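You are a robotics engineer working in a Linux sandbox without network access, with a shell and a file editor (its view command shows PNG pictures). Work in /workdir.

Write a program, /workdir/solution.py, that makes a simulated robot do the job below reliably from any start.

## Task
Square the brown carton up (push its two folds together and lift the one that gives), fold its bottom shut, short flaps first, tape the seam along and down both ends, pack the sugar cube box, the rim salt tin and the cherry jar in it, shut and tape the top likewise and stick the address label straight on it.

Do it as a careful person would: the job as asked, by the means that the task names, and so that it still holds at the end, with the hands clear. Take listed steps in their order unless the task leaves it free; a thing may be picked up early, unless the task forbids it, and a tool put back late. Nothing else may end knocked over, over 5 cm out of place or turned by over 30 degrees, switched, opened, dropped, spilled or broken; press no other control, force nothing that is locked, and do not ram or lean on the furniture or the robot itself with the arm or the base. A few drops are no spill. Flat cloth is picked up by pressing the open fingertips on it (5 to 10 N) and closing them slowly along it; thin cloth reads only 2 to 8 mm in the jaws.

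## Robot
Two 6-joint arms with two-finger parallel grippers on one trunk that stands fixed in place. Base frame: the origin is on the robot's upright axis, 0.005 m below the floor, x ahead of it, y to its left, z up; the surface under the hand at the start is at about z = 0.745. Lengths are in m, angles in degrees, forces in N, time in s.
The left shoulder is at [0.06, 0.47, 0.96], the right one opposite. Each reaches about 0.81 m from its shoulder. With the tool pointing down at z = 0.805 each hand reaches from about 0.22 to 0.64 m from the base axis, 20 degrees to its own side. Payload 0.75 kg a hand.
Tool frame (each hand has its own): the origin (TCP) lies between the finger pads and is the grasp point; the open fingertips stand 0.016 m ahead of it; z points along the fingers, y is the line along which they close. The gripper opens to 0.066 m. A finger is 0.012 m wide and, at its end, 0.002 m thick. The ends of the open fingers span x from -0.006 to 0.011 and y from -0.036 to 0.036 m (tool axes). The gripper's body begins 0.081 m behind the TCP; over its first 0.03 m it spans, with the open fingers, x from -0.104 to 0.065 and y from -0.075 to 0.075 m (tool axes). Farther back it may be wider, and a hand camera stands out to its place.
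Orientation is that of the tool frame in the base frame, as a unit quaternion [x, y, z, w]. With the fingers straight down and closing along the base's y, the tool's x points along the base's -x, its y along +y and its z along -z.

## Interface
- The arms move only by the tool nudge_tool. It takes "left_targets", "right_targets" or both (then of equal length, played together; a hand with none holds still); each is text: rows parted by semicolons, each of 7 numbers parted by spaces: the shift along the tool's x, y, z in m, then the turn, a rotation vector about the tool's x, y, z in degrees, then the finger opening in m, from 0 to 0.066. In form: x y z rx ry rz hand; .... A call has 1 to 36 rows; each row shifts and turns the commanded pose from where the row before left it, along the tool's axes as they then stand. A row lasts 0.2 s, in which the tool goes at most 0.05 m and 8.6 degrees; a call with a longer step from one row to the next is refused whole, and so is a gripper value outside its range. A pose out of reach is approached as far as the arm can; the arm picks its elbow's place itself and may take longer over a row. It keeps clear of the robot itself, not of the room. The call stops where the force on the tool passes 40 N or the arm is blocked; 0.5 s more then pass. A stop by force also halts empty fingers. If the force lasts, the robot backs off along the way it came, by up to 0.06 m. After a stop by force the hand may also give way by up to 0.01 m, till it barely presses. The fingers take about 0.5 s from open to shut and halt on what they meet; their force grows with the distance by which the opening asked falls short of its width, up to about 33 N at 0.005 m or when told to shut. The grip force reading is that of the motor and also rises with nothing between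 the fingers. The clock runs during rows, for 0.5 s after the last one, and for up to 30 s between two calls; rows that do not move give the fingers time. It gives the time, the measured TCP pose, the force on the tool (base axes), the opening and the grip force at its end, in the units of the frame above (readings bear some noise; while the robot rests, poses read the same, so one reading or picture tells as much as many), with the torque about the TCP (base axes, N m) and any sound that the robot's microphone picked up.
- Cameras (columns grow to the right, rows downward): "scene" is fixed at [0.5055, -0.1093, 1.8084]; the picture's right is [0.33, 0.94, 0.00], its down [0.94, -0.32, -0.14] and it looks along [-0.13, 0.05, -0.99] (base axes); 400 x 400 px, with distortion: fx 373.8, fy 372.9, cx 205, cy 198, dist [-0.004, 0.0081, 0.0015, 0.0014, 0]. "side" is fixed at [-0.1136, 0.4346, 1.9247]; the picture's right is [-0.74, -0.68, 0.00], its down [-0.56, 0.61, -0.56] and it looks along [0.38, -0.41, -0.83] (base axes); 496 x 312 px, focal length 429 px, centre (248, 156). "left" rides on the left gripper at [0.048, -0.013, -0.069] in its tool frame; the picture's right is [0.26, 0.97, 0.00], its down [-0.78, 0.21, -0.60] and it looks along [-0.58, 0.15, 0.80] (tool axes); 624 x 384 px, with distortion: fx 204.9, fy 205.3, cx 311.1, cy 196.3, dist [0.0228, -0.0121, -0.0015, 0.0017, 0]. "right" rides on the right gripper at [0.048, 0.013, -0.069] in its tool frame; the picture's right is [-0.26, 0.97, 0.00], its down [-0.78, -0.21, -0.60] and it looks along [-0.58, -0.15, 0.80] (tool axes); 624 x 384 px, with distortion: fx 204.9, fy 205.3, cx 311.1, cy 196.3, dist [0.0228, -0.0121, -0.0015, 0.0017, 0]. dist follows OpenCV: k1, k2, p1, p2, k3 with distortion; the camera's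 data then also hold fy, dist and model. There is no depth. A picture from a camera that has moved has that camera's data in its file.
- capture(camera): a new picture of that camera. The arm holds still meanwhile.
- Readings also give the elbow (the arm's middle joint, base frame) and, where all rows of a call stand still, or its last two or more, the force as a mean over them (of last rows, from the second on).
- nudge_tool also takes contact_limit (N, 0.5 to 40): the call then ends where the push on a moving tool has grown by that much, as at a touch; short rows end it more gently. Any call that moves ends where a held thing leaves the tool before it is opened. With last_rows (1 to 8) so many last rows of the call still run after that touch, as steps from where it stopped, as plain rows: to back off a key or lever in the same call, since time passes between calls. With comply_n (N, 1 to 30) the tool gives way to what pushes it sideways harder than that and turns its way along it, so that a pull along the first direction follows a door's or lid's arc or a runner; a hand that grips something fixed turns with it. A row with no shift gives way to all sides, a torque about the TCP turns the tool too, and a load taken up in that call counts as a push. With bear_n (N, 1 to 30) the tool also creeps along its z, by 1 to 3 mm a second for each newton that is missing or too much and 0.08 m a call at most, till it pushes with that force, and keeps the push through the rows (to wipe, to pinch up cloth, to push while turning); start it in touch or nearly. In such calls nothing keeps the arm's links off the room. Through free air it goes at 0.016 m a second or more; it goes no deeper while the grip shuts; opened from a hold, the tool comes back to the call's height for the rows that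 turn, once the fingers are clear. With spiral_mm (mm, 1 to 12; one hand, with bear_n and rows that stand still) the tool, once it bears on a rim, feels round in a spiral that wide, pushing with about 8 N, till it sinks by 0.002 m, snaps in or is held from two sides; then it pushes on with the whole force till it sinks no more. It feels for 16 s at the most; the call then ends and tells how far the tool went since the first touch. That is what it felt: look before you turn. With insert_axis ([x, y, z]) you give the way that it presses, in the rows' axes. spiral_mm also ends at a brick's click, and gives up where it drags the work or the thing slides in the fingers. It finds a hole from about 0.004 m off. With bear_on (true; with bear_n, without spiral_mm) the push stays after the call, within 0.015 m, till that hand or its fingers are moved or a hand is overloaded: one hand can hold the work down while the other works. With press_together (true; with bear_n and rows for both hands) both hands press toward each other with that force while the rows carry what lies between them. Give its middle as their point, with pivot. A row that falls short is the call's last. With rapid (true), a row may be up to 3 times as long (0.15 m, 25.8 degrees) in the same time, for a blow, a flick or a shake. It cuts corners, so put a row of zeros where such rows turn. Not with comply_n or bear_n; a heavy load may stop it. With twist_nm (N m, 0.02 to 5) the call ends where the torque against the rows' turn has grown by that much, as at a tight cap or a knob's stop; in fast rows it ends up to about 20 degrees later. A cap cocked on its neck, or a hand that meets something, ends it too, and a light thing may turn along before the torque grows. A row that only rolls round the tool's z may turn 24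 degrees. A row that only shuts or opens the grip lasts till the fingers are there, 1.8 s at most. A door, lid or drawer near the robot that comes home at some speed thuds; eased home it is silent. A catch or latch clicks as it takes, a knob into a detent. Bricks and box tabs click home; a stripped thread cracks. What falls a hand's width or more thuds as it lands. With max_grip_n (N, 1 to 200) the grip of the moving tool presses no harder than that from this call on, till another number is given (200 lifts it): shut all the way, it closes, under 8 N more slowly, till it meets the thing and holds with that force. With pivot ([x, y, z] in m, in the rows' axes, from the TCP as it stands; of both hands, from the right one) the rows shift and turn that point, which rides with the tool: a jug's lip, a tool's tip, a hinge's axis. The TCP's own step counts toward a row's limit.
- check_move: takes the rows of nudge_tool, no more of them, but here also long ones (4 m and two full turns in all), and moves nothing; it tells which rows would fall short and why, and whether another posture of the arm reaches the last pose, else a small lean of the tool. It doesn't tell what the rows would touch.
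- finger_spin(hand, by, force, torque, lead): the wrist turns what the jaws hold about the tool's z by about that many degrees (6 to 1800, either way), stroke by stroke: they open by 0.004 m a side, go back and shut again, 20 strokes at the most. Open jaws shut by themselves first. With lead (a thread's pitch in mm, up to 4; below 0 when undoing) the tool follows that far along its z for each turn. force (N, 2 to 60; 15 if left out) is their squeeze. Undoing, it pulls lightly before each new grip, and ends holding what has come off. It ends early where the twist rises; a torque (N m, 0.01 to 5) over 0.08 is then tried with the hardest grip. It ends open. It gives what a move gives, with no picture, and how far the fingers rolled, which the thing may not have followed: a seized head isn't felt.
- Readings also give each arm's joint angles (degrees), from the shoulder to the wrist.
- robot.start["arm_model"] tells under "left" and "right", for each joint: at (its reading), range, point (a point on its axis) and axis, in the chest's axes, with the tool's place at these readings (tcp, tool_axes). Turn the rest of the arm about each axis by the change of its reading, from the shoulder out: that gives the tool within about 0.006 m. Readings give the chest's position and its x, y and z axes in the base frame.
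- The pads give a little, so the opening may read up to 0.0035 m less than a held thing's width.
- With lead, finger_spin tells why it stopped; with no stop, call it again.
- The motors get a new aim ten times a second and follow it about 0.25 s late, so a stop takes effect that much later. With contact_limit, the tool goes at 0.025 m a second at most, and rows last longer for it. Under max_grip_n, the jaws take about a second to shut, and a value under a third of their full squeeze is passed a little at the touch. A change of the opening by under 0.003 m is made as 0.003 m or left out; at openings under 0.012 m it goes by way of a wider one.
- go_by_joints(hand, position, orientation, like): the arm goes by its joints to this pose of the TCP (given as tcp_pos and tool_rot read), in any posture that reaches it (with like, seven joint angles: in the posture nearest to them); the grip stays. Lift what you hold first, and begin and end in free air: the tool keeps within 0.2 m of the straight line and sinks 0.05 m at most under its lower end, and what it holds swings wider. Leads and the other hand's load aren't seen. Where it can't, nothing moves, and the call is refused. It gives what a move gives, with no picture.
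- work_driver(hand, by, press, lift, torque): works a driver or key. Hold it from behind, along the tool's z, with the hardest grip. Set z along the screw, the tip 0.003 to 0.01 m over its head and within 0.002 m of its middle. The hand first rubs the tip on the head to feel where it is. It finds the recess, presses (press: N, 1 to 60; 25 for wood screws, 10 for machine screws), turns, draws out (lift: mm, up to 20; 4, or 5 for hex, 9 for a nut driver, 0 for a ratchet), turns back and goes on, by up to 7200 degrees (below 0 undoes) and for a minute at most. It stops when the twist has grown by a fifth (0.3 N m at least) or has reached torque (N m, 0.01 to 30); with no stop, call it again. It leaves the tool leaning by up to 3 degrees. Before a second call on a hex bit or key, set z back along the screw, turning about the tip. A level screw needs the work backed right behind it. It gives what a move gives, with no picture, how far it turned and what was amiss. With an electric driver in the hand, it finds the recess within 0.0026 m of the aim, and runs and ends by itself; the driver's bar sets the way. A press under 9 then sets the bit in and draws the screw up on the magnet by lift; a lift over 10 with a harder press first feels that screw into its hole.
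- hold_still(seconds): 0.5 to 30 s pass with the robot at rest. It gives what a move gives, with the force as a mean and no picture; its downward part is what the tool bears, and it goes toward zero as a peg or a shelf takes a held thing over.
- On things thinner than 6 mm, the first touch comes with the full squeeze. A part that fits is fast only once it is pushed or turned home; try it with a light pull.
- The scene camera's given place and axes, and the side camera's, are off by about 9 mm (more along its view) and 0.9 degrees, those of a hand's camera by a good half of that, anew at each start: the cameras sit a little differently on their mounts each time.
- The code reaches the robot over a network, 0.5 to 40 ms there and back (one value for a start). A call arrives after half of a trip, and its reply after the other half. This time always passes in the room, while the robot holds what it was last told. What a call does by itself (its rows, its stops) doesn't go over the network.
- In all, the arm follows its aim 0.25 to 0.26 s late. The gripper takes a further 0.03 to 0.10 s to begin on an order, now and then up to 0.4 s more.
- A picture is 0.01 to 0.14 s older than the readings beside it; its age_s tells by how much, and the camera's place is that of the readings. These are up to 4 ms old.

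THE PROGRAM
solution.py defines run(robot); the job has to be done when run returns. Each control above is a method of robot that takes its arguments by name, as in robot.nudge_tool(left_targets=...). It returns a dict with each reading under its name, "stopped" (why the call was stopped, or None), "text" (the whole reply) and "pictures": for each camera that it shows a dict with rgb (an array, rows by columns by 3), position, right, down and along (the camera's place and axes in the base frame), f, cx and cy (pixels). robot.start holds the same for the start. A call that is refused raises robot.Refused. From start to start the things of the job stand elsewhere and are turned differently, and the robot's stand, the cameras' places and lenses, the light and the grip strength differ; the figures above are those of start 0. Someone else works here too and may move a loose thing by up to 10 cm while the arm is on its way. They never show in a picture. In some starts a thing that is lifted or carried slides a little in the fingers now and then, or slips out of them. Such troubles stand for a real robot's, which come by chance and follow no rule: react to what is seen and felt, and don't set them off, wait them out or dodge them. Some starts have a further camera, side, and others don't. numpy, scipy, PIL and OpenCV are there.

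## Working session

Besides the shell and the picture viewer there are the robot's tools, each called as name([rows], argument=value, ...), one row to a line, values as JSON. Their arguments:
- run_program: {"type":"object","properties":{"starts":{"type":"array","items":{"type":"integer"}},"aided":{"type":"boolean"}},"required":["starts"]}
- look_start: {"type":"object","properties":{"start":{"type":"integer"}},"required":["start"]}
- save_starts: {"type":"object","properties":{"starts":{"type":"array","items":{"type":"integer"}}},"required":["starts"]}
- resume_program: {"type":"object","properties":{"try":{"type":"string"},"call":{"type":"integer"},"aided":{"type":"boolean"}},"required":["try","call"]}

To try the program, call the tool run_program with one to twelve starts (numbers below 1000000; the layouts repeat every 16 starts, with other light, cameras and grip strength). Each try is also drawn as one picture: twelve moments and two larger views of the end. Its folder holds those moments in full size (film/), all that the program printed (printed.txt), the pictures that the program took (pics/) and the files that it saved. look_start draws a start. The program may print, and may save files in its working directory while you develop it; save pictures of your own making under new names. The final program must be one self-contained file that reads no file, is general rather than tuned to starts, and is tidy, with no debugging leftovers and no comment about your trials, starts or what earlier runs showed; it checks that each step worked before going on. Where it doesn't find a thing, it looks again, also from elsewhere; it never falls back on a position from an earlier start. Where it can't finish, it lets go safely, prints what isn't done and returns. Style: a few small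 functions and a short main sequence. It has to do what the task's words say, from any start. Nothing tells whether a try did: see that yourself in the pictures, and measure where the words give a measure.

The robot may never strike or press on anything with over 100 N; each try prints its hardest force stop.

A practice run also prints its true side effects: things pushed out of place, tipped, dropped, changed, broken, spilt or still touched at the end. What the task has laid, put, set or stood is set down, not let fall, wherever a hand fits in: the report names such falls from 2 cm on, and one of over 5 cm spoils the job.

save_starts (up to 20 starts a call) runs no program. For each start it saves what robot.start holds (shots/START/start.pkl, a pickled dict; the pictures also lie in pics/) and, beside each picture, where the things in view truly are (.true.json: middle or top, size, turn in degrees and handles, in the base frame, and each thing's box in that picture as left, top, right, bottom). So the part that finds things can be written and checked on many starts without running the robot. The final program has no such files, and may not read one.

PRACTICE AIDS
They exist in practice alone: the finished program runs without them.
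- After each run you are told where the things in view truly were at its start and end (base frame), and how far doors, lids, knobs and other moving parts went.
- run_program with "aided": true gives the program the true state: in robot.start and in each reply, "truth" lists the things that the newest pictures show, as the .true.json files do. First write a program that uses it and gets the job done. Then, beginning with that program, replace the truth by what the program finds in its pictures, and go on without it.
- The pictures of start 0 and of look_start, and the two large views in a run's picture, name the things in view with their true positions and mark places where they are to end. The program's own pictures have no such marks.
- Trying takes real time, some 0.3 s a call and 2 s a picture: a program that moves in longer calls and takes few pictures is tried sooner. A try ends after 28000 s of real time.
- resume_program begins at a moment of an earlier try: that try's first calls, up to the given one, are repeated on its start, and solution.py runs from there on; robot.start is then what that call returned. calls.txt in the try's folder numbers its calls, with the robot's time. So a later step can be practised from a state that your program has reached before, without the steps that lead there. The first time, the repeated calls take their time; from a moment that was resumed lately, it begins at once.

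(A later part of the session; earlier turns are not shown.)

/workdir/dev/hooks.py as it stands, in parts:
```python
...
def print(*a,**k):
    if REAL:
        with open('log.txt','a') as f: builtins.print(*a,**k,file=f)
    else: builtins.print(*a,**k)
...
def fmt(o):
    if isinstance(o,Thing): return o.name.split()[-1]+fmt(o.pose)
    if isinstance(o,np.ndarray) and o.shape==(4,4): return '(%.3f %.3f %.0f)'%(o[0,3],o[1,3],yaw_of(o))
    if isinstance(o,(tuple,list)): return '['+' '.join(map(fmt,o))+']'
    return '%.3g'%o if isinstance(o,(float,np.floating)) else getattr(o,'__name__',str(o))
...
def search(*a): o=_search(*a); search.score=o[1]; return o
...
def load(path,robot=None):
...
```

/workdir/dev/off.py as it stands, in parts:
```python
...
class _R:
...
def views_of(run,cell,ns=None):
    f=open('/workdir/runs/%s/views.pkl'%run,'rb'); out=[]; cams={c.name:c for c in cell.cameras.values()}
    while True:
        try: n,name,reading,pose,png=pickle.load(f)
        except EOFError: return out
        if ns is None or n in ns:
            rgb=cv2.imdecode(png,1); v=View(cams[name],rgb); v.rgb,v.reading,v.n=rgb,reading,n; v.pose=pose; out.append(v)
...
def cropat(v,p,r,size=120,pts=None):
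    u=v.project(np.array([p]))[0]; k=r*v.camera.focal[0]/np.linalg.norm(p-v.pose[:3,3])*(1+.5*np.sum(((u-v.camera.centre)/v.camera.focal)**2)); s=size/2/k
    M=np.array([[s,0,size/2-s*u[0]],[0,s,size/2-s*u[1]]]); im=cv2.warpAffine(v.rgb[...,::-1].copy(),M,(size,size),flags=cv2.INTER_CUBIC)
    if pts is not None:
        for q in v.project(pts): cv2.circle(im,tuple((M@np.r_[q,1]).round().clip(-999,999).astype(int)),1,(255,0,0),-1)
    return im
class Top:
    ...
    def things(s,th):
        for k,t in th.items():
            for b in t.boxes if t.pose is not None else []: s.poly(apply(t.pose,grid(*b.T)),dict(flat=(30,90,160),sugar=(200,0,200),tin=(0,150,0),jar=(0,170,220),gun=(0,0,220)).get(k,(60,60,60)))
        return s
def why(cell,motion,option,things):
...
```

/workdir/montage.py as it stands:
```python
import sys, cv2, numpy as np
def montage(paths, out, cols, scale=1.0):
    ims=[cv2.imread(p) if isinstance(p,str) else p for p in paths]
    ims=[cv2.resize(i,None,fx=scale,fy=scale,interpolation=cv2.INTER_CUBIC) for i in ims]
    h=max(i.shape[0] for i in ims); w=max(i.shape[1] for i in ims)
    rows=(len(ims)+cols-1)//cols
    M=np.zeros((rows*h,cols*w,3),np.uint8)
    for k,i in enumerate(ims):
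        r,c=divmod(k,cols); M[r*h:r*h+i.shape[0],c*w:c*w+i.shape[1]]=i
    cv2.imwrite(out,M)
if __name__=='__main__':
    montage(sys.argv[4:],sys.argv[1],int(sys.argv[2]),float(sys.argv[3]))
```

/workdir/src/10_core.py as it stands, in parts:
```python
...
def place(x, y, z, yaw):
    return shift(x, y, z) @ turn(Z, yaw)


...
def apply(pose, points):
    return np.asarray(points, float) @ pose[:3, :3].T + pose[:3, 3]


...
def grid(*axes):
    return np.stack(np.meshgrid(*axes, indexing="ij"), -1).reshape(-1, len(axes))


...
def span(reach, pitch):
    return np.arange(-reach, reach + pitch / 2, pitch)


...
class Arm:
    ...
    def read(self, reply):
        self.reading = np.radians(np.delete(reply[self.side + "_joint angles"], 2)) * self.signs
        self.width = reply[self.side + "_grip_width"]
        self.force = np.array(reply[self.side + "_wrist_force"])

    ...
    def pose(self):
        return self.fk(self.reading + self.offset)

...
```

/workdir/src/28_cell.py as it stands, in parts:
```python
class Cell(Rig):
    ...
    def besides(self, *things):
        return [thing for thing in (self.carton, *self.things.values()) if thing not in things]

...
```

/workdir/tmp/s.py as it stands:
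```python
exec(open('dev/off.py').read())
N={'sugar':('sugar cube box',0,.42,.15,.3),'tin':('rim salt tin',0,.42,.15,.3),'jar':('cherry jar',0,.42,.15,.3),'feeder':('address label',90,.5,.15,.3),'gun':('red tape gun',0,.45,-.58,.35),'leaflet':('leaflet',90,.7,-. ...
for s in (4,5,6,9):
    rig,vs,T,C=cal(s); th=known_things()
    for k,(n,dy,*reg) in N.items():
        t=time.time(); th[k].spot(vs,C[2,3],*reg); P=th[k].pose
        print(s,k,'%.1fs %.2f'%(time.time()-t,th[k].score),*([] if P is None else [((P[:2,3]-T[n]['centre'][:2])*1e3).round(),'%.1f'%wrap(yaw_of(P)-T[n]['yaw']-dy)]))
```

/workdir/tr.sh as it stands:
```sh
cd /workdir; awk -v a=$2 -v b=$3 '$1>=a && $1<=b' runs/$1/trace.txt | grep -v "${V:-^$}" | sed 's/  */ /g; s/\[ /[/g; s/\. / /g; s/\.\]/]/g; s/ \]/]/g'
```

View /workdir/tmp/v.png

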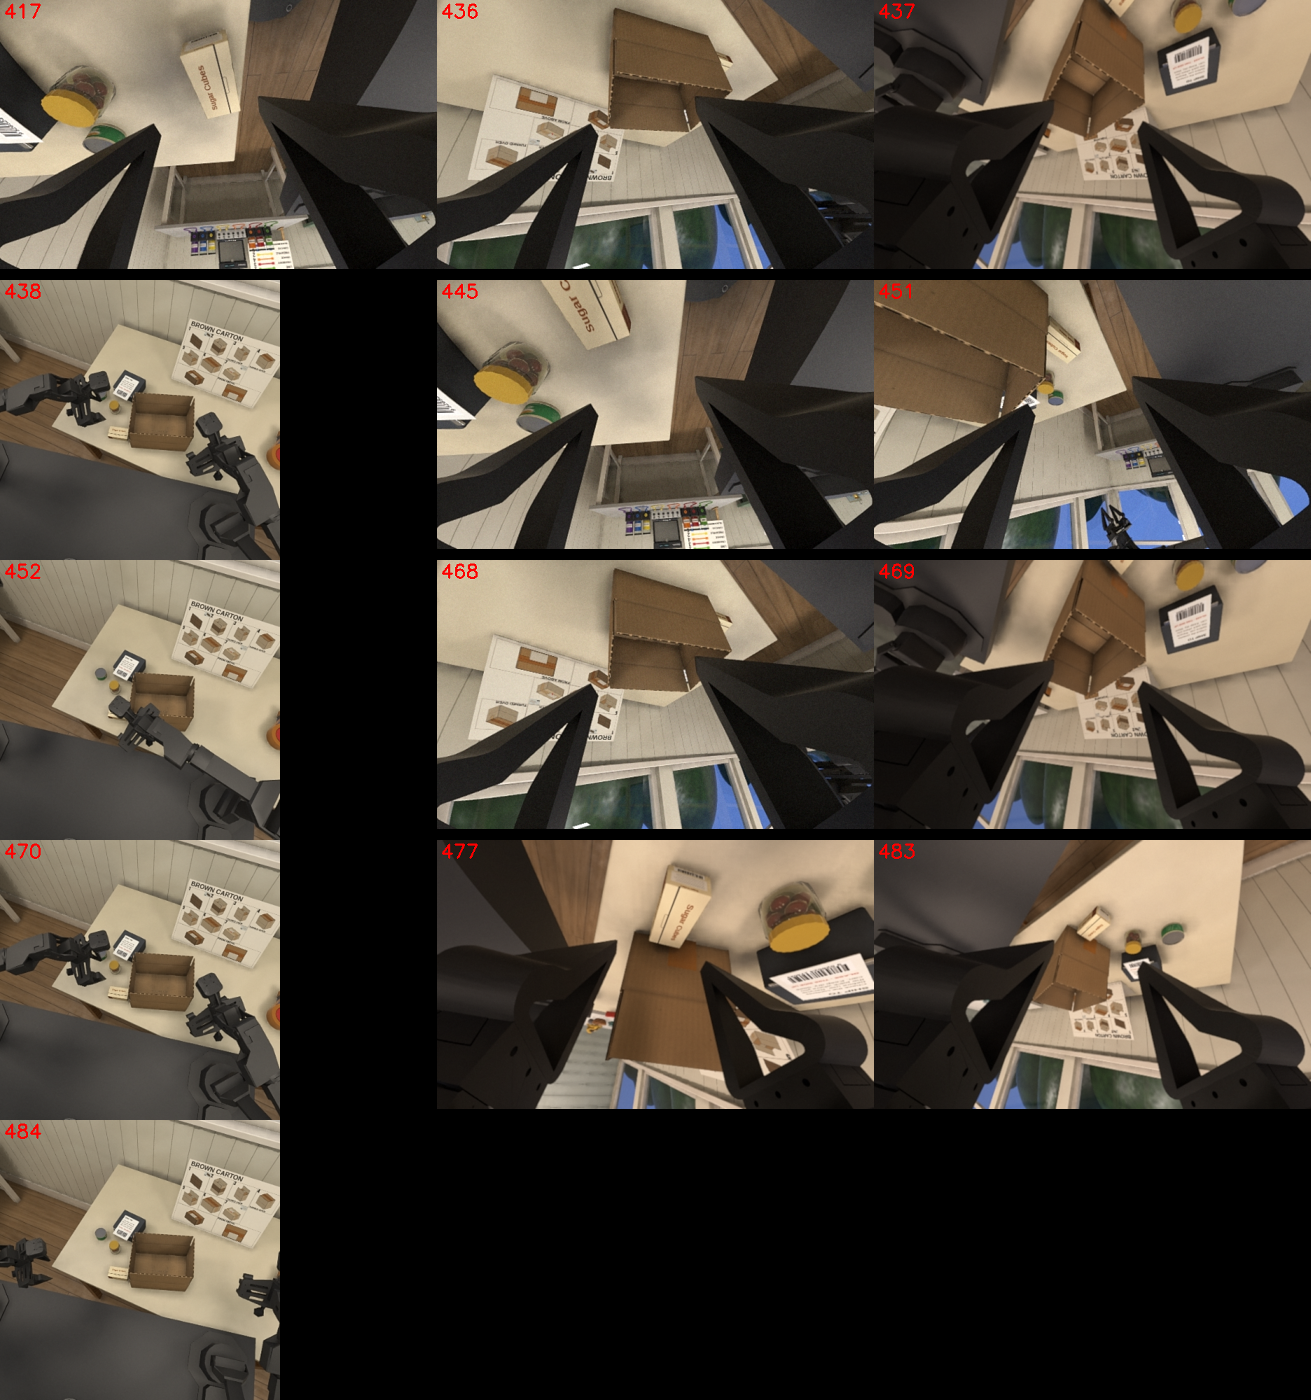

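```bash
cd /workdir && cat src/20_view.py; cat dev/off.py | head -90; cat dev/ds.py
```

```text
# ---------------------------------------------------------------- cameras

class Camera:
    """A camera, its seat (on the tool, or in the room if it has no arm) and the tone in which it shows card."""

    def __init__(self, name, start, arm=None):
        data = start["pictures"][name]
        self.name, self.arm, self.card = name, arm, None
        self.focal = np.array([data["f"], data.get("fy", data["f"])])
        self.centre = np.array([data["cx"], data["cy"]]) - 0.5
        self.dist = np.array(data.get("dist", np.zeros(5)), float)
        self.seat = shift(*data["position"])
        self.seat[:3, :3] = Rotation.from_matrix(np.column_stack([data["right"], data["down"], data["along"]])).as_matrix()
        if arm:
            self.seat = inverse(arm.pose) @ self.seat

    def look(self, robot):
        return View(self, robot.capture(camera=self.name)["pictures"][self.name]["rgb"])


class View:
    """One picture, as logarithms of its colours, and the place it was taken from."""

    def __init__(self, camera, rgb):
        self.camera = camera
        self.tone = np.log(cv2.GaussianBlur(rgb.astype(np.float32), (0, 0), 0.8) + 6)
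        self.reading = camera.arm and camera.arm.reading
        self.settle()

    def settle(self):
        """Places the view by what is now known about its camera and arm."""
        arm = self.camera.arm
        self.pose = arm.fk(self.reading + arm.offset) @ self.camera.seat if arm else self.camera.seat

    @cached_property
    def figure(self):
        """How much each pixel looks like what is sought: card, unless set otherwise. What looks like the robot stays unknown."""
        relative = self.tone - self.camera.card
        card = np.clip(1 + (relative[..., 0] - relative[..., 2]) / 0.36, -0.1, 1.1)
        dark = ((relative[..., 0] < -0.55) & (card < 0.45)).astype(np.uint8)
        card[cv2.dilate(cv2.erode(dark, np.ones((5, 5))), np.ones((9, 9))) > 0] = np.nan
        return card

    def project(self, points):
        x, y, z = np.moveaxis((points - self.pose[:3, 3]) @ self.pose[:3, :3], -1, 0)
        x, y = np.where(z > 0.01, (x, y), 9) / np.maximum(z, 0.01)
        k1, k2, p1, p2, k3 = self.camera.dist
        r = np.minimum(x * x + y * y, 4)
        gain = 1 + r * (k1 + r * (k2 + r * k3)) + 2 * np.clip(p1 * y + p2 * x, -0.1, 0.1)
        return np.stack([x * gain + p2 * r, y * gain + p1 * r], -1) * self.camera.focal + self.camera.centre


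def sample(image, pixels):
    """The image's values at any array of pixels; not a number outside it."""
    flat = np.clip(pixels, -9, 9999).astype(np.float32).reshape(-1, pixels.shape[-2], 2)
    values = cv2.remap(image, flat, None, cv2.INTER_LINEAR, borderValue=(np.nan,) * 4)
    return values.reshape(pixels.shape[:-1] + image.shape[2:])


def outline(view, corners):
    """Points along the silhouette of a convex body, as mixes of its corners, with their outward normals."""
    rays = corners - view.pose[:3, 3]
    ahead = unit(np.sum(rays / np.linalg.norm(rays, axis=1)[:, None], 0))
    across = np.linalg.svd([ahead])[2][1:]
    ring = cv2.convexHull((rays @ across.T / np.maximum(rays @ ahead, 1e-3)[:, None]).astype(np.float32), returnPoints=False)[:, 0]
    single, mixes, steps = np.eye(len(corners)), [], []
    lengths = np.linalg.norm(corners[ring] - corners[np.roll(ring, 1)], axis=1)
    for a, b, count in zip(ring, np.roll(ring, 1), lengths // min(0.012, 0.9 * lengths.max())):
        for share in np.linspace(0.05, 0.95, int(count)):
            mixes.append(single[a] + share * (single[b] - single[a]))
            steps.append(0.001 * unit(corners[b] - corners[a]))
    points = np.array(mixes) @ corners
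    pixels = view.project(points)
    normals = (view.project(points + steps) - pixels)[:, ::-1] * (1, -1)
    outward = pixels - view.project(0.99 * points + 0.01 * corners.mean(0))
    normals *= (np.sign(np.sum(normals * outward, 1)) / (np.linalg.norm(normals, axis=1) + 1e-9))[:, None]
    return np.array(mixes), pixels, normals


def figure_edges(view, corners, reach):
    """Where the figure ends in a picture, within `reach` pixels of the body's expected silhouette."""
    mixes, pixels, normals = outline(view, corners)
    steps = np.arange(-reach - 3, reach + 3.1, 0.5)
    profiles = sample(view.figure, pixels[:, None] + normals[:, None] * steps[:, None])
    falls = np.nan_to_num(sliding_window_view(profiles, 13, axis=1) @ np.sign(np.arange(6, -7, -1)) / 6)
    best = np.argmax(falls - 0.15 * np.abs(steps[6:-6]) / max(reach, 10), 1)
    seen = falls.max(1) > 0.5
    return mixes[seen], (pixels + normals * steps[6:-6][best, None])[seen], normals[seen]


def fit_edges(views, body, spread, reaches, further=list):
    """Fits the numbers that `body` turns into corners to the figure's edges. Gives them, and how many edge points agree."""
    guess = np.zeros(len(spread))
    for reach in reaches:
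        found = [figure_edges(view, body(guess * spread), reach) for view in views]

        def misses(trial):
            corners = body(trial * spread)
            return [np.sum((view.project(mixes @ corners) - pixels) * normals, 1)
                    for view, (mixes, pixels, normals) in zip(views, found)]

        def costs(trial):
            miss = np.hstack(misses(trial)) / max(0.7, reach / 6)
            return np.r_[np.sign(miss) * np.sqrt(np.log1p(miss ** 2)), trial, further()]

        guess = least_squares(costs, guess, max_nfev=8).x
    return guess * spread, np.sum(np.abs(np.hstack(misses(guess))) < 2)


# ---------------------------------------------------------------- finding things by their looks

WARM, RED, GREEN, YELLOW, BRIGHT = np.array([[1, 0, -1], [1, -1, 0], [-1, 1, 0], [0, 1, -1], [0, 1, 0]], np.float32)
ROUND = [np.nan]


def ring(radius, z, x=0.0, y=0.0, count=16):
    angles = np.arange(count) * 2 * np.pi / count
    return np.c_[x + radius * np.cos(angles), y + radius * np.sin(angles), np.full(count, z)]


def arc(radius, z, degrees):
    return np.array([radius * heading(yaw) + z * Z for yaw in np.linspace(-degrees, degrees, 9)])


def line(x0, x1, y, z, count=8):
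    return np.linspace((x0, y, z), (x1, y, z), count)


def border(x0, x1, y0, y1, z, gap):
    """Points just inside the sides of a level rectangle, and points just outside them."""
    xs, ys = np.linspace(x0, x1, 7)[1:-1], np.linspace(y0, y1, 7)[1:-1]
    return [np.array([(x, y, z) for x in xs for y in (y0 - out, y1 + out)] + [(x, y, z) for y in ys for x in (x0 - out, x1 + out)])
            for out in (-gap, gap)]


def likeness(views, marks, spots, floor):
    """How well the best views show a thing at each spot (x, y, yaw), from 0 to 1.

    A mark is two rows of points on the thing, the colour in which the first should exceed the second
    (None: any), and by how much. The marks of a round thing turn to face each view."""
    scores = np.ones((len(views), len(spots)))
    for score, view in zip(scores, views):
        facing = np.arctan2(view.pose[1, 3] - spots[:, 1:2], view.pose[0, 3] - spots[:, :1])
        yaws = np.where(np.isnan(spots[:, 2:]), facing, np.radians(spots[:, 2:]))
        alive, cos, sin = np.arange(len(spots)), np.cos(yaws), np.sin(yaws)
        for inner, outer, colour, contrast in marks:
            x, y, z = np.r_[inner, outer].T
            for i in np.array_split(alive, 1 + len(alive) // 2000) if len(alive) else []:
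                points = [spots[i, :1] + cos[i] * x - sin[i] * y, spots[i, 1:2] + sin[i] * x + cos[i] * y, floor + z + 0 * cos[i]]
                tones = sample(view.tone, view.project(np.stack(points, -1)))
                step = np.nan_to_num(tones[:, :len(inner)] - tones[:, len(inner):])
                step = np.abs(step).max(-1) if colour is None else step @ colour
                score[i] *= np.tanh(np.maximum(1.25 * step / contrast - 0.25, 0)).mean(1)
            alive = np.flatnonzero(score)
    return np.sort(scores ** (1 / len(marks)), 0)[-3:].mean(0)


def search(views, marks, floor, xs, ys, yaws):
    """The pose at which a thing shows best in a region, and its likeness there. The first two marks guide the search."""
    spots = grid(xs, ys, yaws)
    scores = likeness(views, marks[:2], spots, floor)
    around = grid(*[(axis[1] - axis[0]) * np.array([-1, 0, 1]) if len(axis) > 1 else [0] for axis in (xs, ys, yaws)])
    for keep, scale in ((400, 0.33), (40, 0.33), (20, 0.2), (10, 0.12), (5, 0.07), (3, 0.04)):
        spots = (spots[np.argsort(scores)[-keep:], None] + scale * around).reshape(-1, 3)
        scores = likeness(views, marks, spots, floor)
    x, y, yaw = spots[np.argmax(scores)]
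    return place(x, y, floor, np.nan_to_num(yaw)), scores.max()
import os; os.environ["OMP_NUM_THREADS"]="1"; os.environ["OPENBLAS_NUM_THREADS"]="1"
import sys,pickle,glob
for f in sorted(glob.glob('/workdir/src/*.py'))+['/workdir/dev/hooks.py']: exec(compile(open(f).read(),f,'exec'))
sys.path.insert(0,'/workdir')
from montage import montage
class _R:
    Refused=KeyError; n=0; T={}; H=[]
    def __init__(s,k=4): s.start=pickle.load(open('/workdir/shots/%d/start.pkl'%k,'rb'))
WORLD=pickle.load(open('/workdir/dev/world.pkl','rb'))
class Dry(Cell):
    def play(s,paths,**o):
        worst=1
        for i in range(max(map(len,paths.values()))):
            B=[]
            for a in s.arms:
                q=paths[a][min(i,len(paths[a])-1)] if a in paths else a.q; P=a.chain(q)[1]
                B.append(np.r_[a.balls(q),np.c_[np.linspace(P[3],P[2],8)[5:],[.035]*3],np.c_[np.linspace(P[0],P[2],6),[.035]*6]])
            worst=min(worst,(np.linalg.norm(B[0][:,None,:3]-B[1][:,:3],axis=2)-B[0][:,3:]-B[1][:,3]).min())
        if worst<.012: print('!ARMS %s %.0f'%([(x.name,x.lineno) for x in traceback.extract_stack() if x.name not in('play','move','<module>','rise','swing','enter','bear','jaws')][-1],worst*1e3),end='; ')
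        for a,p in paths.items(): Dry.land(s,a,p[-1])
    def trace(s,routes,step,degrees):
        P=super().trace(routes,step,degrees)
        for a,p in P.items():
            q=np.degrees([a.q]+p); m=np.abs(q[:,4]).min()
            if m<3.5 and np.ptp(q[:,3])+50*(q[0,4]*q[-1,4]<0)>40: print('!SING %s %s q4 %d/%d/%d q3 %d/%d'%([(x.name,x.lineno) for x in traceback.extract_stack() if x.name not in('trace','move','<module>','bear','feel')][-1],a.side[0],q[0,4],m,q[-1,4],q[0,3],q[-1,3]),end='; ')
        return P
    def look(s,*a): return []
    def shows(s,m): return 'not cell.shows' not in traceback.extract_stack()[-2].line
    def land(s,a,q): a.goal=a.reading=q-a.offset
    def jump(s,a,q): s.land(a,q); return True
    def wait(s): pass
    def confirm(s,*a): pass
    def find(s,t,v,near,r,arms): s.watch(arms,near,.36)
    def holds(s,*a): pass
    feel=Rehearsal.feel; touch_table=Rehearsal.touch_table
    def locate(s,*shapes,arms=None):
        s.watch(arms or s.arms,apply(shapes[0].pose,.06*Z),0.37); s.carton=shapes[0]
        if s.rng: s.carton.pose=s.carton.pose@place(*s.rng.normal(0,.003,2),0,s.rng.normal(0,1.5))
        return s.carton
    rng=None
def dry(k):
    seed,k=divmod(k,100); c=Dry(_R(k%16)); c.rng=seed and np.random.default_rng(seed*100+k); J=(lambda:place(*c.rng.normal(0,.004,2),0,0)) if seed else lambda:np.eye(4); G=J(); flat=c.carton; flat.pose=G@WORLD[k]['flat']
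    for n,t in c.things.items(): t.pose=G@WORLD[k][n]
    c.table=pickle.load(open('/workdir/dev/tables.pkl','rb'))[k]; c.gun_home=c.things['gun'].pose
    return c
def views_of(run,cell,ns=None):
    f=open('/workdir/runs/%s/views.pkl'%run,'rb'); out=[]; cams={c.name:c for c in cell.cameras.values()}
    while True:
        try: n,name,reading,pose,png=pickle.load(f)
        except EOFError: return out
        if ns is None or n in ns:
            rgb=cv2.imdecode(png,1); v=View(cams[name],rgb); v.rgb,v.reading,v.n=rgb,reading,n; v.pose=pose; out.append(v)
def rectify(v,T,xr,yr,res=.001):
    xs=np.arange(*xr,res); ys=np.arange(*yr,res)[::-1]; G=np.stack(np.meshgrid(xs,ys),-1); uv=v.project(apply(T,np.dstack([G,0*G[...,0]]))).astype(np.float32)
    im=cv2.remap(v.rgb[...,::-1].copy(),uv[...,0],uv[...,1],cv2.INTER_CUBIC)
    for x in np.arange(np.ceil(xr[0]/.02),xr[1]/.02):
        for y in np.arange(np.ceil(yr[0]/.02),yr[1]/.02): cv2.drawMarker(im,(int(round((x*.02-xr[0])/res)),int(round((ys[0]-y*.02)/res))),(255,0,0),cv2.MARKER_CROSS,11 if x==y==0 else 3)
    return im
def cropat(v,p,r,size=120,pts=None):
    u=v.project(np.array([p]))[0]; k=r*v.camera.focal[0]/np.linalg.norm(p-v.pose[:3,3])*(1+.5*np.sum(((u-v.camera.centre)/v.camera.focal)**2)); s=size/2/k
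    M=np.array([[s,0,size/2-s*u[0]],[0,s,size/2-s*u[1]]]); im=cv2.warpAffine(v.rgb[...,::-1].copy(),M,(size,size),flags=cv2.INTER_CUBIC)
    if pts is not None:
        for q in v.project(pts): cv2.circle(im,tuple((M@np.r_[q,1]).round().clip(-999,999).astype(int)),1,(255,0,0),-1)
    return im
class Top:
    def __init__(s,k=240,txt=''):
        s.k=k; s.im=np.full((int(k*.95),int(k*1.3),3),255,np.uint8); s.poly(np.array([[0,-.65,0],[.18,-.65,0],[.18,.65,0],[0,.65,0]]),(150,150,150))
        for x in np.arange(0,1,.1):
            for y in np.arange(-.8,.5,.1): cv2.circle(s.im,tuple(s.px(np.array([[x,y]]))[0]),int(abs(y)<.01),(120,120,120),-1)
        for y in (-.47,.47): cv2.circle(s.im,tuple(s.px(np.array([[.06,y]]))[0]),4,(0,0,0),-1)
        cv2.putText(s.im,txt,(2,12),0,.45,(0,0,0)); cv2.rectangle(s.im,(0,0),s.im.shape[1::-1],(0,0,0))
    def px(s,p): return np.c_[(.48-p[:,1])*s.k,(.95-p[:,0])*s.k].round().astype(np.int32)
    def poly(s,p,c): cv2.polylines(s.im,[cv2.convexHull(s.px(p))],True,c,1,cv2.LINE_AA)
    def things(s,th):
        for k,t in th.items():
            for b in t.boxes if t.pose is not None else []: s.poly(apply(t.pose,grid(*b.T)),dict(flat=(30,90,160),sugar=(200,0,200),tin=(0,150,0),jar=(0,170,220),gun=(0,0,220)).get(k,(60,60,60)))
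        return s
def why(cell,motion,option,things):
    names=['base']+[t.name.split()[-1] for t in things for b in t.boxes]; worst={}
    class W(Rehearsal):
        def leave(s,room): s.k=getattr(s,'k','joint'); worst[s.k]=min(worst.get(s.k,1),room); s.k='joint'
        def avoid(s,*a): s.k='avoid'; super().avoid(*a)
        def stand(s,p): s.k='table'; super().stand(p)
        def also(s,m,*a): s.k=m.__name__; super().also(m,*a)
        def fill(s,points,radii=0.):
            out=np.abs(points@s.frames[:,:3,:3].transpose(0,2,1)+s.frames[:,None,:3,3])-s.halves; d=np.linalg.norm(np.maximum(out,0),axis=2)+np.minimum(out.max(2),0)-radii
            for n,row in zip(names,d): j=row.argmin(); s.k=n+('/r%d'%(radii[j]*1e3) if np.ndim(radii) else '/box'); s.leave(row[j])
    try: motion(W(cell,things,-1),*option)
    except Failed as e: worst[str(e)]=-1
    return ' '.join('%s=%d'%(k,v*1e3) for k,v in sorted(worst.items(),key=lambda kv:kv[1]) if v<.011)
exec(open('dev/off.py').read())
import re
def events(run,word):
    out=[]
    for m in re.finditer(r'spot %s (\S+) \((\S+) (\S+) (\S+)\) \[ *(\S+) +(\S+?) *\] (-?\d+)?'%word,open('runs/%s/log.txt'%run).read()):
        s,x,y,w,dx,dy,dw=[float(g or 0) for g in m.groups()]; out.append((round(x-dx/1e3,3),round(y-dy/1e3,3),wrap(w-dw)))
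    return out
if __name__=='__main__':
  D=[]
  for d in sorted(glob.glob('runs/1*/log.txt')):
    run=d.split('/')[1]; pk=sorted(glob.glob('runs/%s/loc*.pkl'%run))
    if not pk or not os.path.exists('runs/%s/views.pkl'%run): continue
    c=load(pk[0][5:-4],_R()); z=c.carton.pose[2,3]; T=known_things()
    f=open('runs/%s/views.pkl'%run,'rb'); idx=[]
    while True:
        try: n,name,reading,pose,png=pickle.load(f); idx.append((n,name,pose))
        except EOFError: break
    ns={n for n,_,_ in idx}
    for name,word in(('sugar','box'),('tin','tin'),('jar','jar')):
        ev=events(run,word)
        if not ev: continue
        if idx[0][0]<10: D.append((name,run,'survey',ev[0]))
        for n,cam,P in idx:
            if n>38 and cam!='scene' and n+1 not in ns and n-1 not in ns and P[2,3]<1.0:
                near=[e for e in set(ev) if np.hypot(e[0]-P[0,3],e[1]-P[1,3])<.16]
                if near:
                    v=views_of(run,c,[n]); sc=[search(v,T[name].marks,z,e[0]+span(.004,.004),e[1]+span(.004,.004),[e[2]] if name=='sugar' else ROUND)[1] for e in near]
                    if max(sc)>(.6 if name=='sugar' else .33): D.append((name,run,n,near[np.argmax(sc)]))
  pickle.dump(D,open('dev/ds.pkl','wb'))
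  for name in SLOTS: print(name,sum(d[0]==name and d[2]=='survey' for d in D),sum(d[0]==name and d[2]!='survey' for d in D))
```

```bash
cd /workdir && cat > tmp/a.py <<'E'
exec(open('dev/off.py').read())
c=load('117_start28/fail453',_R()); s=c.things['sugar']; z=s.pose[2,3]
ims=[]
for ns in ([445],[451],[452],[477],[483],[484],[483,484],[477,483,484],[445,451,452]):
    v=views_of('117_start28',c,ns); out=[]
    for x,y,w in ((.335,-.019,-87),(.314,-.021,93),(.351,-.019,98)):
        p,sc=search(v,s.marks,z,x+span(.004,.004),y+span(.004,.004),w+span(4,4)); out.append('%s %.2f'%(fmt(p),sc))
    p,sc=search(v,s.marks,z,.3+span(.2,.007),span(.2,.007),s.yaws); print(ns,out,'FULL',fmt(p),'%.2f'%sc)
    if len(ns)==1: ims.append(cropat(v[0],np.array([.335,-.019,z+.03]),.07,220,apply(place(.335,-.019,z,-87),grid(*s.boxes[0].T))))
cv2.imwrite('tmp/v.png',np.hstack(ims))
E
python3 tmp/a.py
```

```text
[445] ['(0.336 -0.020 -91) 0.51', '(0.316 -0.013 91) 0.37', '(0.354 -0.020 90) 0.43'] FULL (0.336 -0.020 -91) 0.51
[451] ['(0.338 -0.019 -89) 0.72', '(0.316 -0.022 92) 0.78', '(0.354 -0.023 96) 0.36'] FULL (0.316 -0.022 92) 0.78
[452] ['(0.343 -0.011 -80) 0.00', '(0.313 -0.019 88) 0.44', '(0.359 -0.011 105) 0.00'] FULL (0.208 -0.159 111) 0.50
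[477] ['(0.336 -0.021 -88) 0.90', '(0.316 -0.016 88) 0.37', '(0.351 -0.019 98) 0.53'] FULL (0.336 -0.021 -88) 0.90
[483] ['(0.334 -0.020 -88) 0.74', '(0.312 -0.017 91) 0.74', '(0.351 -0.022 99) 0.36'] FULL (0.312 -0.017 91) 0.73
[484] ['(0.336 -0.021 -87) 0.50', '(0.315 -0.021 93) 0.54', '(0.354 -0.025 101) 0.26'] FULL (0.224 0.062 -140) 0.44
[483, 484] ['(0.335 -0.021 -87) 0.59', '(0.314 -0.021 92) 0.60', '(0.353 -0.022 101) 0.30'] FULL (0.314 -0.021 93) 0.60
[477, 483, 484] ['(0.335 -0.021 -87) 0.69', '(0.314 -0.021 92) 0.40', '(0.353 -0.021 100) 0.36'] FULL (0.335 -0.021 -87) 0.69
[445, 451, 452] ['(0.338 -0.020 -88) 0.41', '(0.316 -0.021 91) 0.52', '(0.354 -0.022 96) 0.23'] FULL (0.316 -0.021 91) 0.52
```

View /workdir/tmp/v.png

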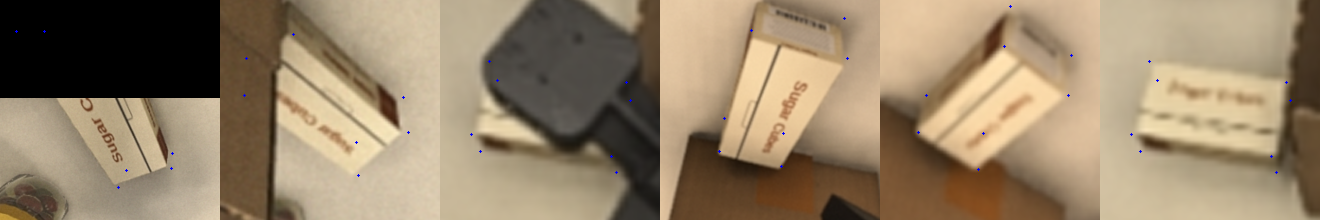

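```bash
cd /workdir && sh tr.sh 117_start31 210 243 | cut -c1-150; cat > tmp/a.py <<'E'
exec(open('dev/off.py').read())
c=load('117_start31/fail256',_R()); g=c.things['gun']
for a in (118,106,100,95):
    print(a,why(c,run_tape,(c.carton.frame,a,0),c.besides(c.carton,g)))
E
python3 tmp/a.py; grep -h "LOC" runs/11[67]_start*/log.txt | wc -l; for D in runs/11[67]_start*; do grep -B1 "SAVED shut" $D/log.txt | grep -o "moved ([^)]*)" | tr '\n' ' '; done | sed 's/moved //g; s/0\.0//g'
```

```text
210 rise l[303 11 1112] e[1.2 2.6 -3.6] f[-3 4 0] w49.3
212 descend l[340 15 1012] e[-0.2 0.4 0.6] f[8 -12 -4] w49.3
213 fold_long_fl l[394 -45 1014] e[0.6 -0.5 2.4] f[-6 12 2] w49.3
214 jaws l[394 -45 1014] e[0.7 -0.4 2.4] f[-6 10 1] w2.8
215 rise r[237 -319 1114] e[-1 -0.5 -1.5] f[-1 -2 7] w36.0
216 swing r[445 -194 1081] e[-1.9 -0.4 -1.4] f[-10 -12 -5] w36.0
217 descend r[445 -194 1081] e[-1.7 -0.5 -1.1] f[-9 -12 -5] w36.0
218 fold_long_fl r[444 -193 945] e[-2.1 0.2 6.2] f[1 2 10] w36.4
219 fold_long_fl l[366 -71 1002] e[2.5 0.7 5.2] f[-4 16 2] w3.2 r[445 -194 945] e[-1.9 -0.8 5.6] f[1 2 10] w36.4
220 fold_long_fl l[363 -74 1004] e[-0.1 -1.7 7.2] f[-3 9 3] w3.2 r[433 -203 1085] e[-3.3 -0.6 2.6] f[2 0 -8] w36.0
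221 fold_long_fl l[349 -85 977] e[-0.2 -0.4 7.8] f[-1 13 6] w4.2
222 rise l[348 -86 977] e[-1 -1.3 7.4] f[-2 12 5] w3.8 r[433 -204 1085] e[-3.4 -1 3.1] f[3 1 -8] w30.1
223 swing l[348 -86 977] e[-0.9 -1.1 7.2] f[-2 13 6] w3.8 r[245 -224 1084] e[-3.7 -0.5 1.7] f[6 10 7] w30.1
224 descend l[348 -86 977] e[-0.9 -1.1 7.2] f[-2 12 5] w3.8 r[245 -222 1029] e[-5.3 -0.4 -0.9] f[1 -1 9] w30.1
226 press_front_ l[353 -83 974] e[3.6 1.7 4.1] f[0 8 4] w3.2 r[408 -231 973] e[-4 5.8 7.4] f[-12 -5 3] w30.8
228 jaws l[352 -83 974] e[3.1 1 4.7] f[0 6 4] w20.3 r[408 -232 972] e[-4.1 4.7 6.5] f[-13 -5 4] w30.4
229 fold_long_fl l[292 -42 975] e[-1.4 0.7 0.5] f[4 -15 -7] w19.9 r[408 -233 972] e[-4.4 4.5 6.5] f[-11 -4 3] w30.4
230 rise l[291 -40 1105] e[-2.1 -0.8 2.2] f[0 -2 -9] w65.5 r[408 -233 972] e[-4.4 4.5 6.5] f[-12 -5 4] w30.4
232 descend l[397 -82 1031] e[0.7 2.2 1.2] f[1 0 5] w65.5 r[408 -233 972] e[-4.4 4.5 6.5] f[-11 -4 3] w30.4
233 press_back_f l[350 -128 976] e[2 -1.1 13.6] f[2 -2 9] w65.8 r[408 -233 972] e[-4.5 4 6.4] f[-10 -4 4] w30.4
234 bear l[347 -128 972] e[-0.8 -0.7 9.5] f[-7 11 7] w65.8
235 bear l[346 -128 966] e[-1.4 -0.6 3.4] f[0 2 12] w65.5
236 rise r[402 -243 1162] e[-4.5 -2.1 2] f[1 0 -8] w30.1
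237 rise r[402 -243 1163] e[-4.8 -2.3 2.7] f[4 2 -3] w30.1
238 rise r[402 -243 1163] e[-4.8 -2.3 2.7] f[2 1 -6] w66.1
239 swing r[232 -323 1161] e[-3.8 -2.6 1.2] f[5 6 9] w66.1
240 descend r[236 -323 1112] e[-1.3 -3.6 -3.4] f[-2 0 7] w66.1
118 the right arm does not reach=-1000
106 the right arm does not reach=-1000
100 the right arm does not reach=-1000
95 the right arm does not reach=-1000
457
(06 02 3) (-03 10 1) (04 07 1) (-01 13 1) (06 03 3) (-04 13 1) (00 07 3) (-02 10 2) (04 03 2) (-00 07 1) (05 05 4) (-01 12 2) (04 12 3) (-01 10 1) (06 08 3) (-01 14 1) (08 06 3) (-00 09 1) (04 03 3) (-02 04 1) (02 06 3) (-02 11 1) (08 05 2) (-03 14 3) (06 11 5) (-02 12 2) (03 -01 3) (-02 04 2) (06 05 2) (03 07 0) (06 04 3) (-01 06 1) (06 08 4) (01 09 2) (-01 05 2) (-02 14 2) (07 04 3) (-00 05 1) (04 07 5) (-02 11 2) (04 11 4) (-05 18 4) (04 07 3) (06 15 7) 
```

```bash
cd /workdir && cat src/40_carton.py src/70_label.py
```

```text
# ---------------------------------------------------------------- squaring and turning the carton

ACROSS, ASLANT = (-82, -74, -90, -66, -98), (-48, -56, -40, -64)


def at_left_fold(flat, dip, z, lean=0):
    return flat @ shift(0, 0.125, z) @ turn(Y, -lean) @ tips((0, 0, 0), -90, dip)


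def at_left_wall(flat, angle):
    """The fingertips on their way up the left wall when that has risen by an angle, the far one leading at first."""
    height, dip, lead = (np.interp(angle, (52, 70, 90, 116), row) for row in ((0.014, 0.045, 0.078, 0.078), (77, 62, 45, 36), (1, 0.7, 0, 0)))
    point = (0.012, 0.119, 0.0035) + height * heading(-90, -angle) + 0.005 * heading(90, angle - 90)
    return flat @ shift(*point) @ turn(Y, -28 * lead) @ tips((0, 0, 0), -90, dip, 35 * lead) @ shift(y=-0.015)


def astride_fold(flat, angle, inward=0.0, swivel=80):
    """The open hand with one finger against the right fold and the other over the top wall, when the fold is open by an angle.

    While the carton is nearly flat the hand swivels, so that the finger's hard side pushes rather than its pad.
    Later it tilts the other finger clear, so that the corner does not wedge between the two."""
    swivel, tilt = np.interp(angle, (25, 55), (swivel, 0)), np.interp(angle, (50, 76, 108, 120), (12, 19, 19, 13))
    cos, sin, _ = heading(angle)
    y = -0.12 - (0.17 - inward) * cos + min(0.002 - 0.0035 * sin, (0.01 * cos - 0.0035) / sin) - 0.0067 * np.sin(np.radians(swivel))
    return flat @ tips((0, y, max((0.17 - inward) * sin - 0.006, 0.003)), 90 - swivel, 90 - tilt, 90) @ shift(y=OPEN / 2)


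def meet_folds(rig, flat, gap, swivel, dip=77, lean=0):
    """Sets the left fingers down at a gap from the flat carton's left fold and pushes it nearly there.

    Gives the pose in which it would touch them."""
    left, right = rig.arms
    left.grip, right.grip = 0.03 - 0.0008 * lean, OPEN
    stops = [at_left_fold(flat @ shift(y=gap), dip, z, lean) for z in (0.03, 0.012, 0)]
    meets = [astride_fold(flat @ shift(0, y, z), 2, 0, swivel) for y, z in ((-0.014, 0.025), (-0.014, 0.006), (-0.014, 0), (gap - 0.009, 0))]
    rig.enter({left: stops, right: meets})
    rig.move({left: stops[1:2], right: meets[1:2]}, step=0.007)
    for arm in rig.arms:
        rig.touch_table(arm)
    rig.move({right: meets[2:]}, step=0.007)
    return flat @ shift(y=gap)


def slide_flat(rig, flat, end, gap, lean, dip, x):
    """Slides the flat carton over the table, held lightly by its folds."""
    left, right = rig.arms
    rig.fill(apply(flat.pose @ shift(y=gap - 0.009 - AMPLE), flat.points[flat.points[:, 1] > 0]))
    for share in (0.5, 1):
        rig.fill(apply(between(flat.pose, end, share), 0.92 * flat.points))
    start, end = meet_folds(rig, flat.pose @ shift(x), gap, 0, dip, lean), end @ shift(x)
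    rig.feel({left: -1e-6 * start[:3, 1], right: 0.002 * start[:3, 1]}, 14, 0.003)
    rig.move({left: [at_left_fold(end, 77, 0.0015)], right: [end @ inverse(start) @ right.aim]}, step=0.005, degrees=2)
    rig.move({right: [astride_fold(end, 4, -0.015, 0)]}, step=0.006)


def lift_fold(rig, flat):
    """Pushes the flat carton's folds together, ever harder, and lifts the right one till it gives. Gives the effort that it took."""
    left, right = rig.arms

    def reach(*stages):
        rig.move({right: [astride_fold(flat, *stage) for stage in stages]}, step=0.004)
        return np.linalg.norm(apply(left.pose, (0, 0, 0.016)) - apply(right.pose, (0, -OPEN / 2, 0.008)))

    width = reach((2, 0.012))
    for effort in (1, 1.35, 1.7, 2):
        if reach((8, 0.025 * effort), (14, 0.025 * effort), (22, 0.015 * effort), (32, 0.01 * effort)) < width - 0.005:
            return effort
    reach((3, 0.008), (3, -0.015))
    raise Failed("the fold did not give")


def bend_past_square(rig, flat):
    """Leans the walls over as far as they go, so that they spring back to square."""
    left, right = rig.arms
    rig.fill(apply(flat @ shift(y=0.119) @ turn(X, 45), grid(span(UNFOLDED, 0.035), np.arange(0.02, 0.171, 0.025), [0])))
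    rig.bear(right, 6)
    rig.move({left: [left.aim @ shift(z=-0.02), flat @ tips((0, 0.27, 0.2), -90, 40)]}, step=0.02)
    rig.move({right: [astride_fold(flat, angle) for angle in (120, 126, 132, 137, 137, 137)]}, step=0.008)
    right.push = np.zeros(3)
    rig.move({right: [astride_fold(flat @ shift(z=0.0004 * (135 - angle)), angle) for angle in range(135, 84, -10)]}, step=0.008)


def open_flat(rig, flat, x, away):
    """Opens the flat carton into a square tube, which slides `away` to the right meanwhile. Gives the tube's pose."""
    left, right = rig.arms
    flat = meet_folds(rig, flat @ shift(x), 0.009, 80)
    end = flat @ shift(y=-away)
    rig.fill(apply(flat @ shift(-x), grid((-UNFOLDED, UNFOLDED), np.linspace(-0.25, 0.05, 7), (0.01, 0.06, 0.11))))
    rig.stand(apply(end @ shift(-x), ring(0.07, 0, count=4)))
    effort = lift_fold(rig, flat)
    rig.move({left: [flat @ turn(Y, -lean, (-0.015, 0, 0)) @ at_left_fold(np.eye(4), 77, 0) for lean in (0, 28)],
              right: [astride_fold(flat, *stage) for stage in ((44, 0.006 * effort), (50, 0.005 * effort))]}, step=0.006, degrees=3.5)
    stages = [(between(flat, end, (angle - 52) / 64), angle) for angle in range(52, 117, 8)]
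    rig.move({left: [at_left_wall(*stage) for stage in stages], right: [astride_fold(*stage) for stage in stages]}, step=0.007, degrees=3.5)
    bend_past_square(rig, end)
    return end @ shift(-x) @ turn(Z, -90)


def lay_out(cell):
    """Brings the flat carton to where both hands have room to open it. Gives the way to open it there."""
    flat, things, aways = cell.carton, cell.besides(cell.carton), (0.03, 0.06, 0.09, 0.12)

    def holds(end):
        return itertools.product([flat], [end], (0.009, 0.035, 0.06, 0.09), (0, 15, 28), (77, 98), (0, -0.035, 0.035))

    def open_the_carton(rig, end, away):
        open_flat(rig, end, 0, away)
        rig.also(slide_flat, holds(end))

    for least in (0.006, 0.001, -0.003, -0.006):
        cell.locate(flat)
        way = possible(cell, open_flat, itertools.product([flat.pose], (0, -0.025, 0.025), aways), things, least)
        if way:
            return way
        end, _ = make_room(cell, open_the_carton, itertools.product(work_places(flat, (5, 15, -5)), aways[1:3]))
        perform(cell, slide_flat, holds(end), things)
        flat.pose = end
    raise Failed("the flat carton does not slide")


def square_up(cell):
    """Opens the flat carton into a tube that lies on its side."""
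    flat = cell.carton
    tube = cell.locate(Carton(open_flat(cell, *lay_out(cell)), 90, UNFOLDED, UNFOLDED), flat)
    require(tube is not flat and abs(tube.skew) < 15, "the carton did not open")


def carry(rig, holds, frames, grips, squeeze):
    """Presses the carton between the hands and takes it through some frames, taking up at the second what it has given.

    `holds` gives the hands' routes at a gap from it."""
    left, right = rig.arms
    left.grip, right.grip = grips
    rig.enter(holds(frames, 0.024))
    gap, free = 0.007, np.inf
    for frame, count in zip(frames, (21, 7)):
        along = frame[:3, 0]
        rig.move(holds([frame], gap), step=0.007, degrees=4)
        free = rig.feel({left: 0.001 * along, right: -0.001 * along}, count, squeeze, free)
        gap = (right.aim - holds([frame], 0)[right][0])[:3, 3] @ along
    rig.move(holds(frames[2:], gap), step=0.007, degrees=4)
    rig.move(holds(frames[-1:], 0.028), step=0.007)


def roll_over(rig, carton, goal, spot, high, aside):
    """Lifts the carton between the fingertips, rolls it over a little aside of `goal` and sets it down as that.

    The end walls are held at a spot (y, z) of the carton. The right hand rolls it, and the left is only a pivot."""
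    left, right = rig.arms
    rig.stand(apply(goal.pose, goal.corners * 0.6))
    rolls = [Carton(shift(y=aside) @ goal.pose, angle, *carton.ends) for angle in np.linspace(carton.roll, goal.roll, 13)]
    stages = [(carton, 0), (carton, 0.012), (carton, high), (rolls[0], high), *((stage, 0.018) for stage in (*rolls, goal)), (goal, -0.001)]
    frames = [shift(z=lift) @ stage.frame for stage, lift in stages]
    for frame in frames[1:]:
        rig.fill(apply(frame @ inverse(carton.stance), carton.points), 0.004)

    def holds(frames, gap):
        half = np.array([LONG + gap, 0.0008 * carton.skew, 0])
        middle = np.r_[np.radians(carton.skew) * spot[0], spot]
        rolled = [frame @ tips(middle + half, 180, 0, 180) for frame in frames]
        return {left: [tips(apply(frame, middle - half), yaw_of(frame), 9) for frame in frames],
                right: [pose @ turn(Y, -8 * pose[2, 0], (0, 0, 0.016)) for pose in rolled]}

    carry(rig, holds, frames, *((0, 0.022), 0.0075) if SHUT in carton.ends else ((0, OPEN), 0.0065))


def slide(rig, carton, end, corner, dip, aslant):
    """Slides the standing carton over the table, held by its end walls, or by two corners once it is upright."""
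    left, right = rig.arms
    route = [between(carton.pose, end, share) for share in np.linspace(0, 1, 5)]
    rig.stand(apply(end, carton.corners * 0.6))
    rig.fill(np.vstack([apply(pose, carton.points) for pose in route[1:]]))
    diagonal = turn(Z, -np.degrees(np.arctan2(corner * WIDE, LONG)))

    def by_walls(frames, gap):
        return {left: [frame @ tips((-LONG - gap, 0, 0.03), 0, dip) for frame in frames],
                right: [frame @ tips((LONG + gap + 0.006, 0, 0.03), 0, 112) for frame in frames]}

    def by_corners(frames, gap):
        def astride(yaw, dip):
            point = (-LONG, corner * WIDE, 0.03) + OPEN / 2 * heading(corner * (yaw - 90))
            return shift(-gap) @ inverse(diagonal) @ tips(point, -corner * yaw, dip)

        return {left: [frame @ astride(aslant, dip) for frame in frames], right: [frame @ turn(Z, 180) @ astride(aslant, 57 - aslant / 2) for frame in frames]}

    if carton.ends[0] == SHUT:
        carry(rig, by_corners, [pose @ carton.stance @ diagonal for pose in route], (OPEN, OPEN), 0.008)
    else:
        carry(rig, by_walls, [pose @ carton.stance for pose in route], (0, OPEN), 0.007 if SHUT in carton.ends else 0.0035)


def work_places(carton, yaws):
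    """Places for the carton between the two arms, the handiest first."""
    return around(place(0.38, -0.18, carton.pose[2, 3], yaws[0]), np.arange(-0.06, 0.13, 0.02), span(0.125, 0.025), np.subtract(yaws, yaws[0]))


def stand_on_end(cell):
    """Stands the tube up with its bottom flaps on top."""
    def stand_it_up(rig, carton, goal, *way):
        room_to_crease(rig, goal)
        roll_over(rig, carton, goal, *way)

    carton = cell.carton
    goals = [Carton(pose, 0, *carton.ends) for pose in work_places(carton, ACROSS)]
    way = make_room(cell, stand_it_up, itertools.product([carton], goals, [(0.012, 0.03)], (0.02, 0.09), (0, -0.05)))
    roll_over(cell, *way)
    require(cell.locate(way[1], carton) is way[1], "the carton did not roll over")


def turn_upright(cell):
    """Rolls the carton over onto its taped bottom."""
    def ways(carton):
        return [(carton, Carton(carton.pose, 180 * side, *carton.ends), (0.006 * side, -0.036), 0.02, aside)
                for aside in (0, -0.04) for side in (1, -1)]

    def turn_it_over(rig, carton):
        room_to_crease(rig, Carton(carton.pose, 0, SHUT, UNFOLDED))
        rig.also(roll_over, ways(carton))

    carton = bring_carton(cell, ACROSS, turn_it_over)
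    perform(cell, roll_over, ways(carton), cell.besides(carton))
    cell.locate(carton)
    require(not cell.shows(TAPED), "the carton did not roll over")
    cell.carton = Carton(carton.pose, 0, SHUT, UNFOLDED)


# ---------------------------------------------------------------- the label

LABEL = shift(-0.01, 0.04, SHUT)
LABELLED = [(*border(-0.067, 0.047, 0.002, 0.078, SHUT, 0.006), -WARM, 0.2)] * 2


def stick_label(rig, feeder, carton, roll):
    """Peels the label off its feeder with the left hand, and dabs it down on the carton with the right."""
    left, right = rig.arms
    pinch, spot = tips([-0.04, 0, 0.073], 0, 20, roll), carton.frame @ LABEL
    lay = [spot @ tips([x, 0, z], 0, 20, roll) for x, z in ((-0.02, 0.1), (-0.02, 0.055), (-0.034, 0.03), (-0.039, 0.012))]

    def dab(x):
        press = spot @ tips([x, 0, 0], 180, 80)
        rig.move({right: [shift(z=0.015) @ right.aim, shift(z=0.015) @ press, press]}, step=0.008)
        rig.bear(right, 8)
        rig.bear(right, 0)

    left.grip, right.grip = OPEN, 0.04
    rig.enter({left: [feeder.pose @ tips([-0.06, 0, 0.19], 0, 55, roll)]})
    rig.confirm(left, feeder)
    left.grip = 0.024
    approach = [feeder.pose @ shift(z=z) @ pinch @ shift(z=-back) for z, back in ((0.03, 0.05), (0, 0.04), (0, 0))]
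    rig.enter({left: approach + lay}, feeder.pose[2, 3] + 0.24)
    for pose in approach[1:]:
        rig.move({left: [pose]}, step=0.008)
        rig.avoid(left, carton)
    rig.jaws(left, 0)
    rig.move({left: [feeder.pose @ shift(x, 0, z) @ pinch for x, z in ((0, 0.015), (-0.02, 0.03), (-0.03, 0.08), (-0.03, 0.14))]}, step=0.006)
    rig.enter({right: [spot @ tips([x, 0, z], 180, 80) for x, z in ((0.09, 0.06), (0.047, 0), (-0.05, 0))]})
    rig.move({left: lay[:1]}, step=0.02)
    rig.move({left: lay[1:]}, step=0.006)
    for x in (0.047, 0.033, 0.019):
        dab(x)
    rig.jaws(left, 0.012)
    rig.move({left: [spot @ tips([x, 0, z], 0, 20, roll) for x, z in ((-0.08, 0.014), (-0.16, 0.05))]}, step=0.007)
    for x in (0.005, -0.009, -0.023, -0.037, -0.051):
        dab(x)
    rig.rise(left, right)


def label(cell):
    def ways(carton):
        return [(feeder, carton, roll) for roll in (90, -90)]

    def room_to_label(rig, carton):
        rig.also(stick_label, ways(carton), [thing for thing in rig.things if thing is not feeder])

    feeder = cell.things["feeder"]
    if not cell.shows(LABELLED):
        carton = bring_carton(cell, ASLANT, room_to_label)
        perform(cell, stick_label, ways(carton), cell.besides(feeder, carton))
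        cell.locate(carton)
        require(cell.shows(LABELLED), "the label is not in its place")
```

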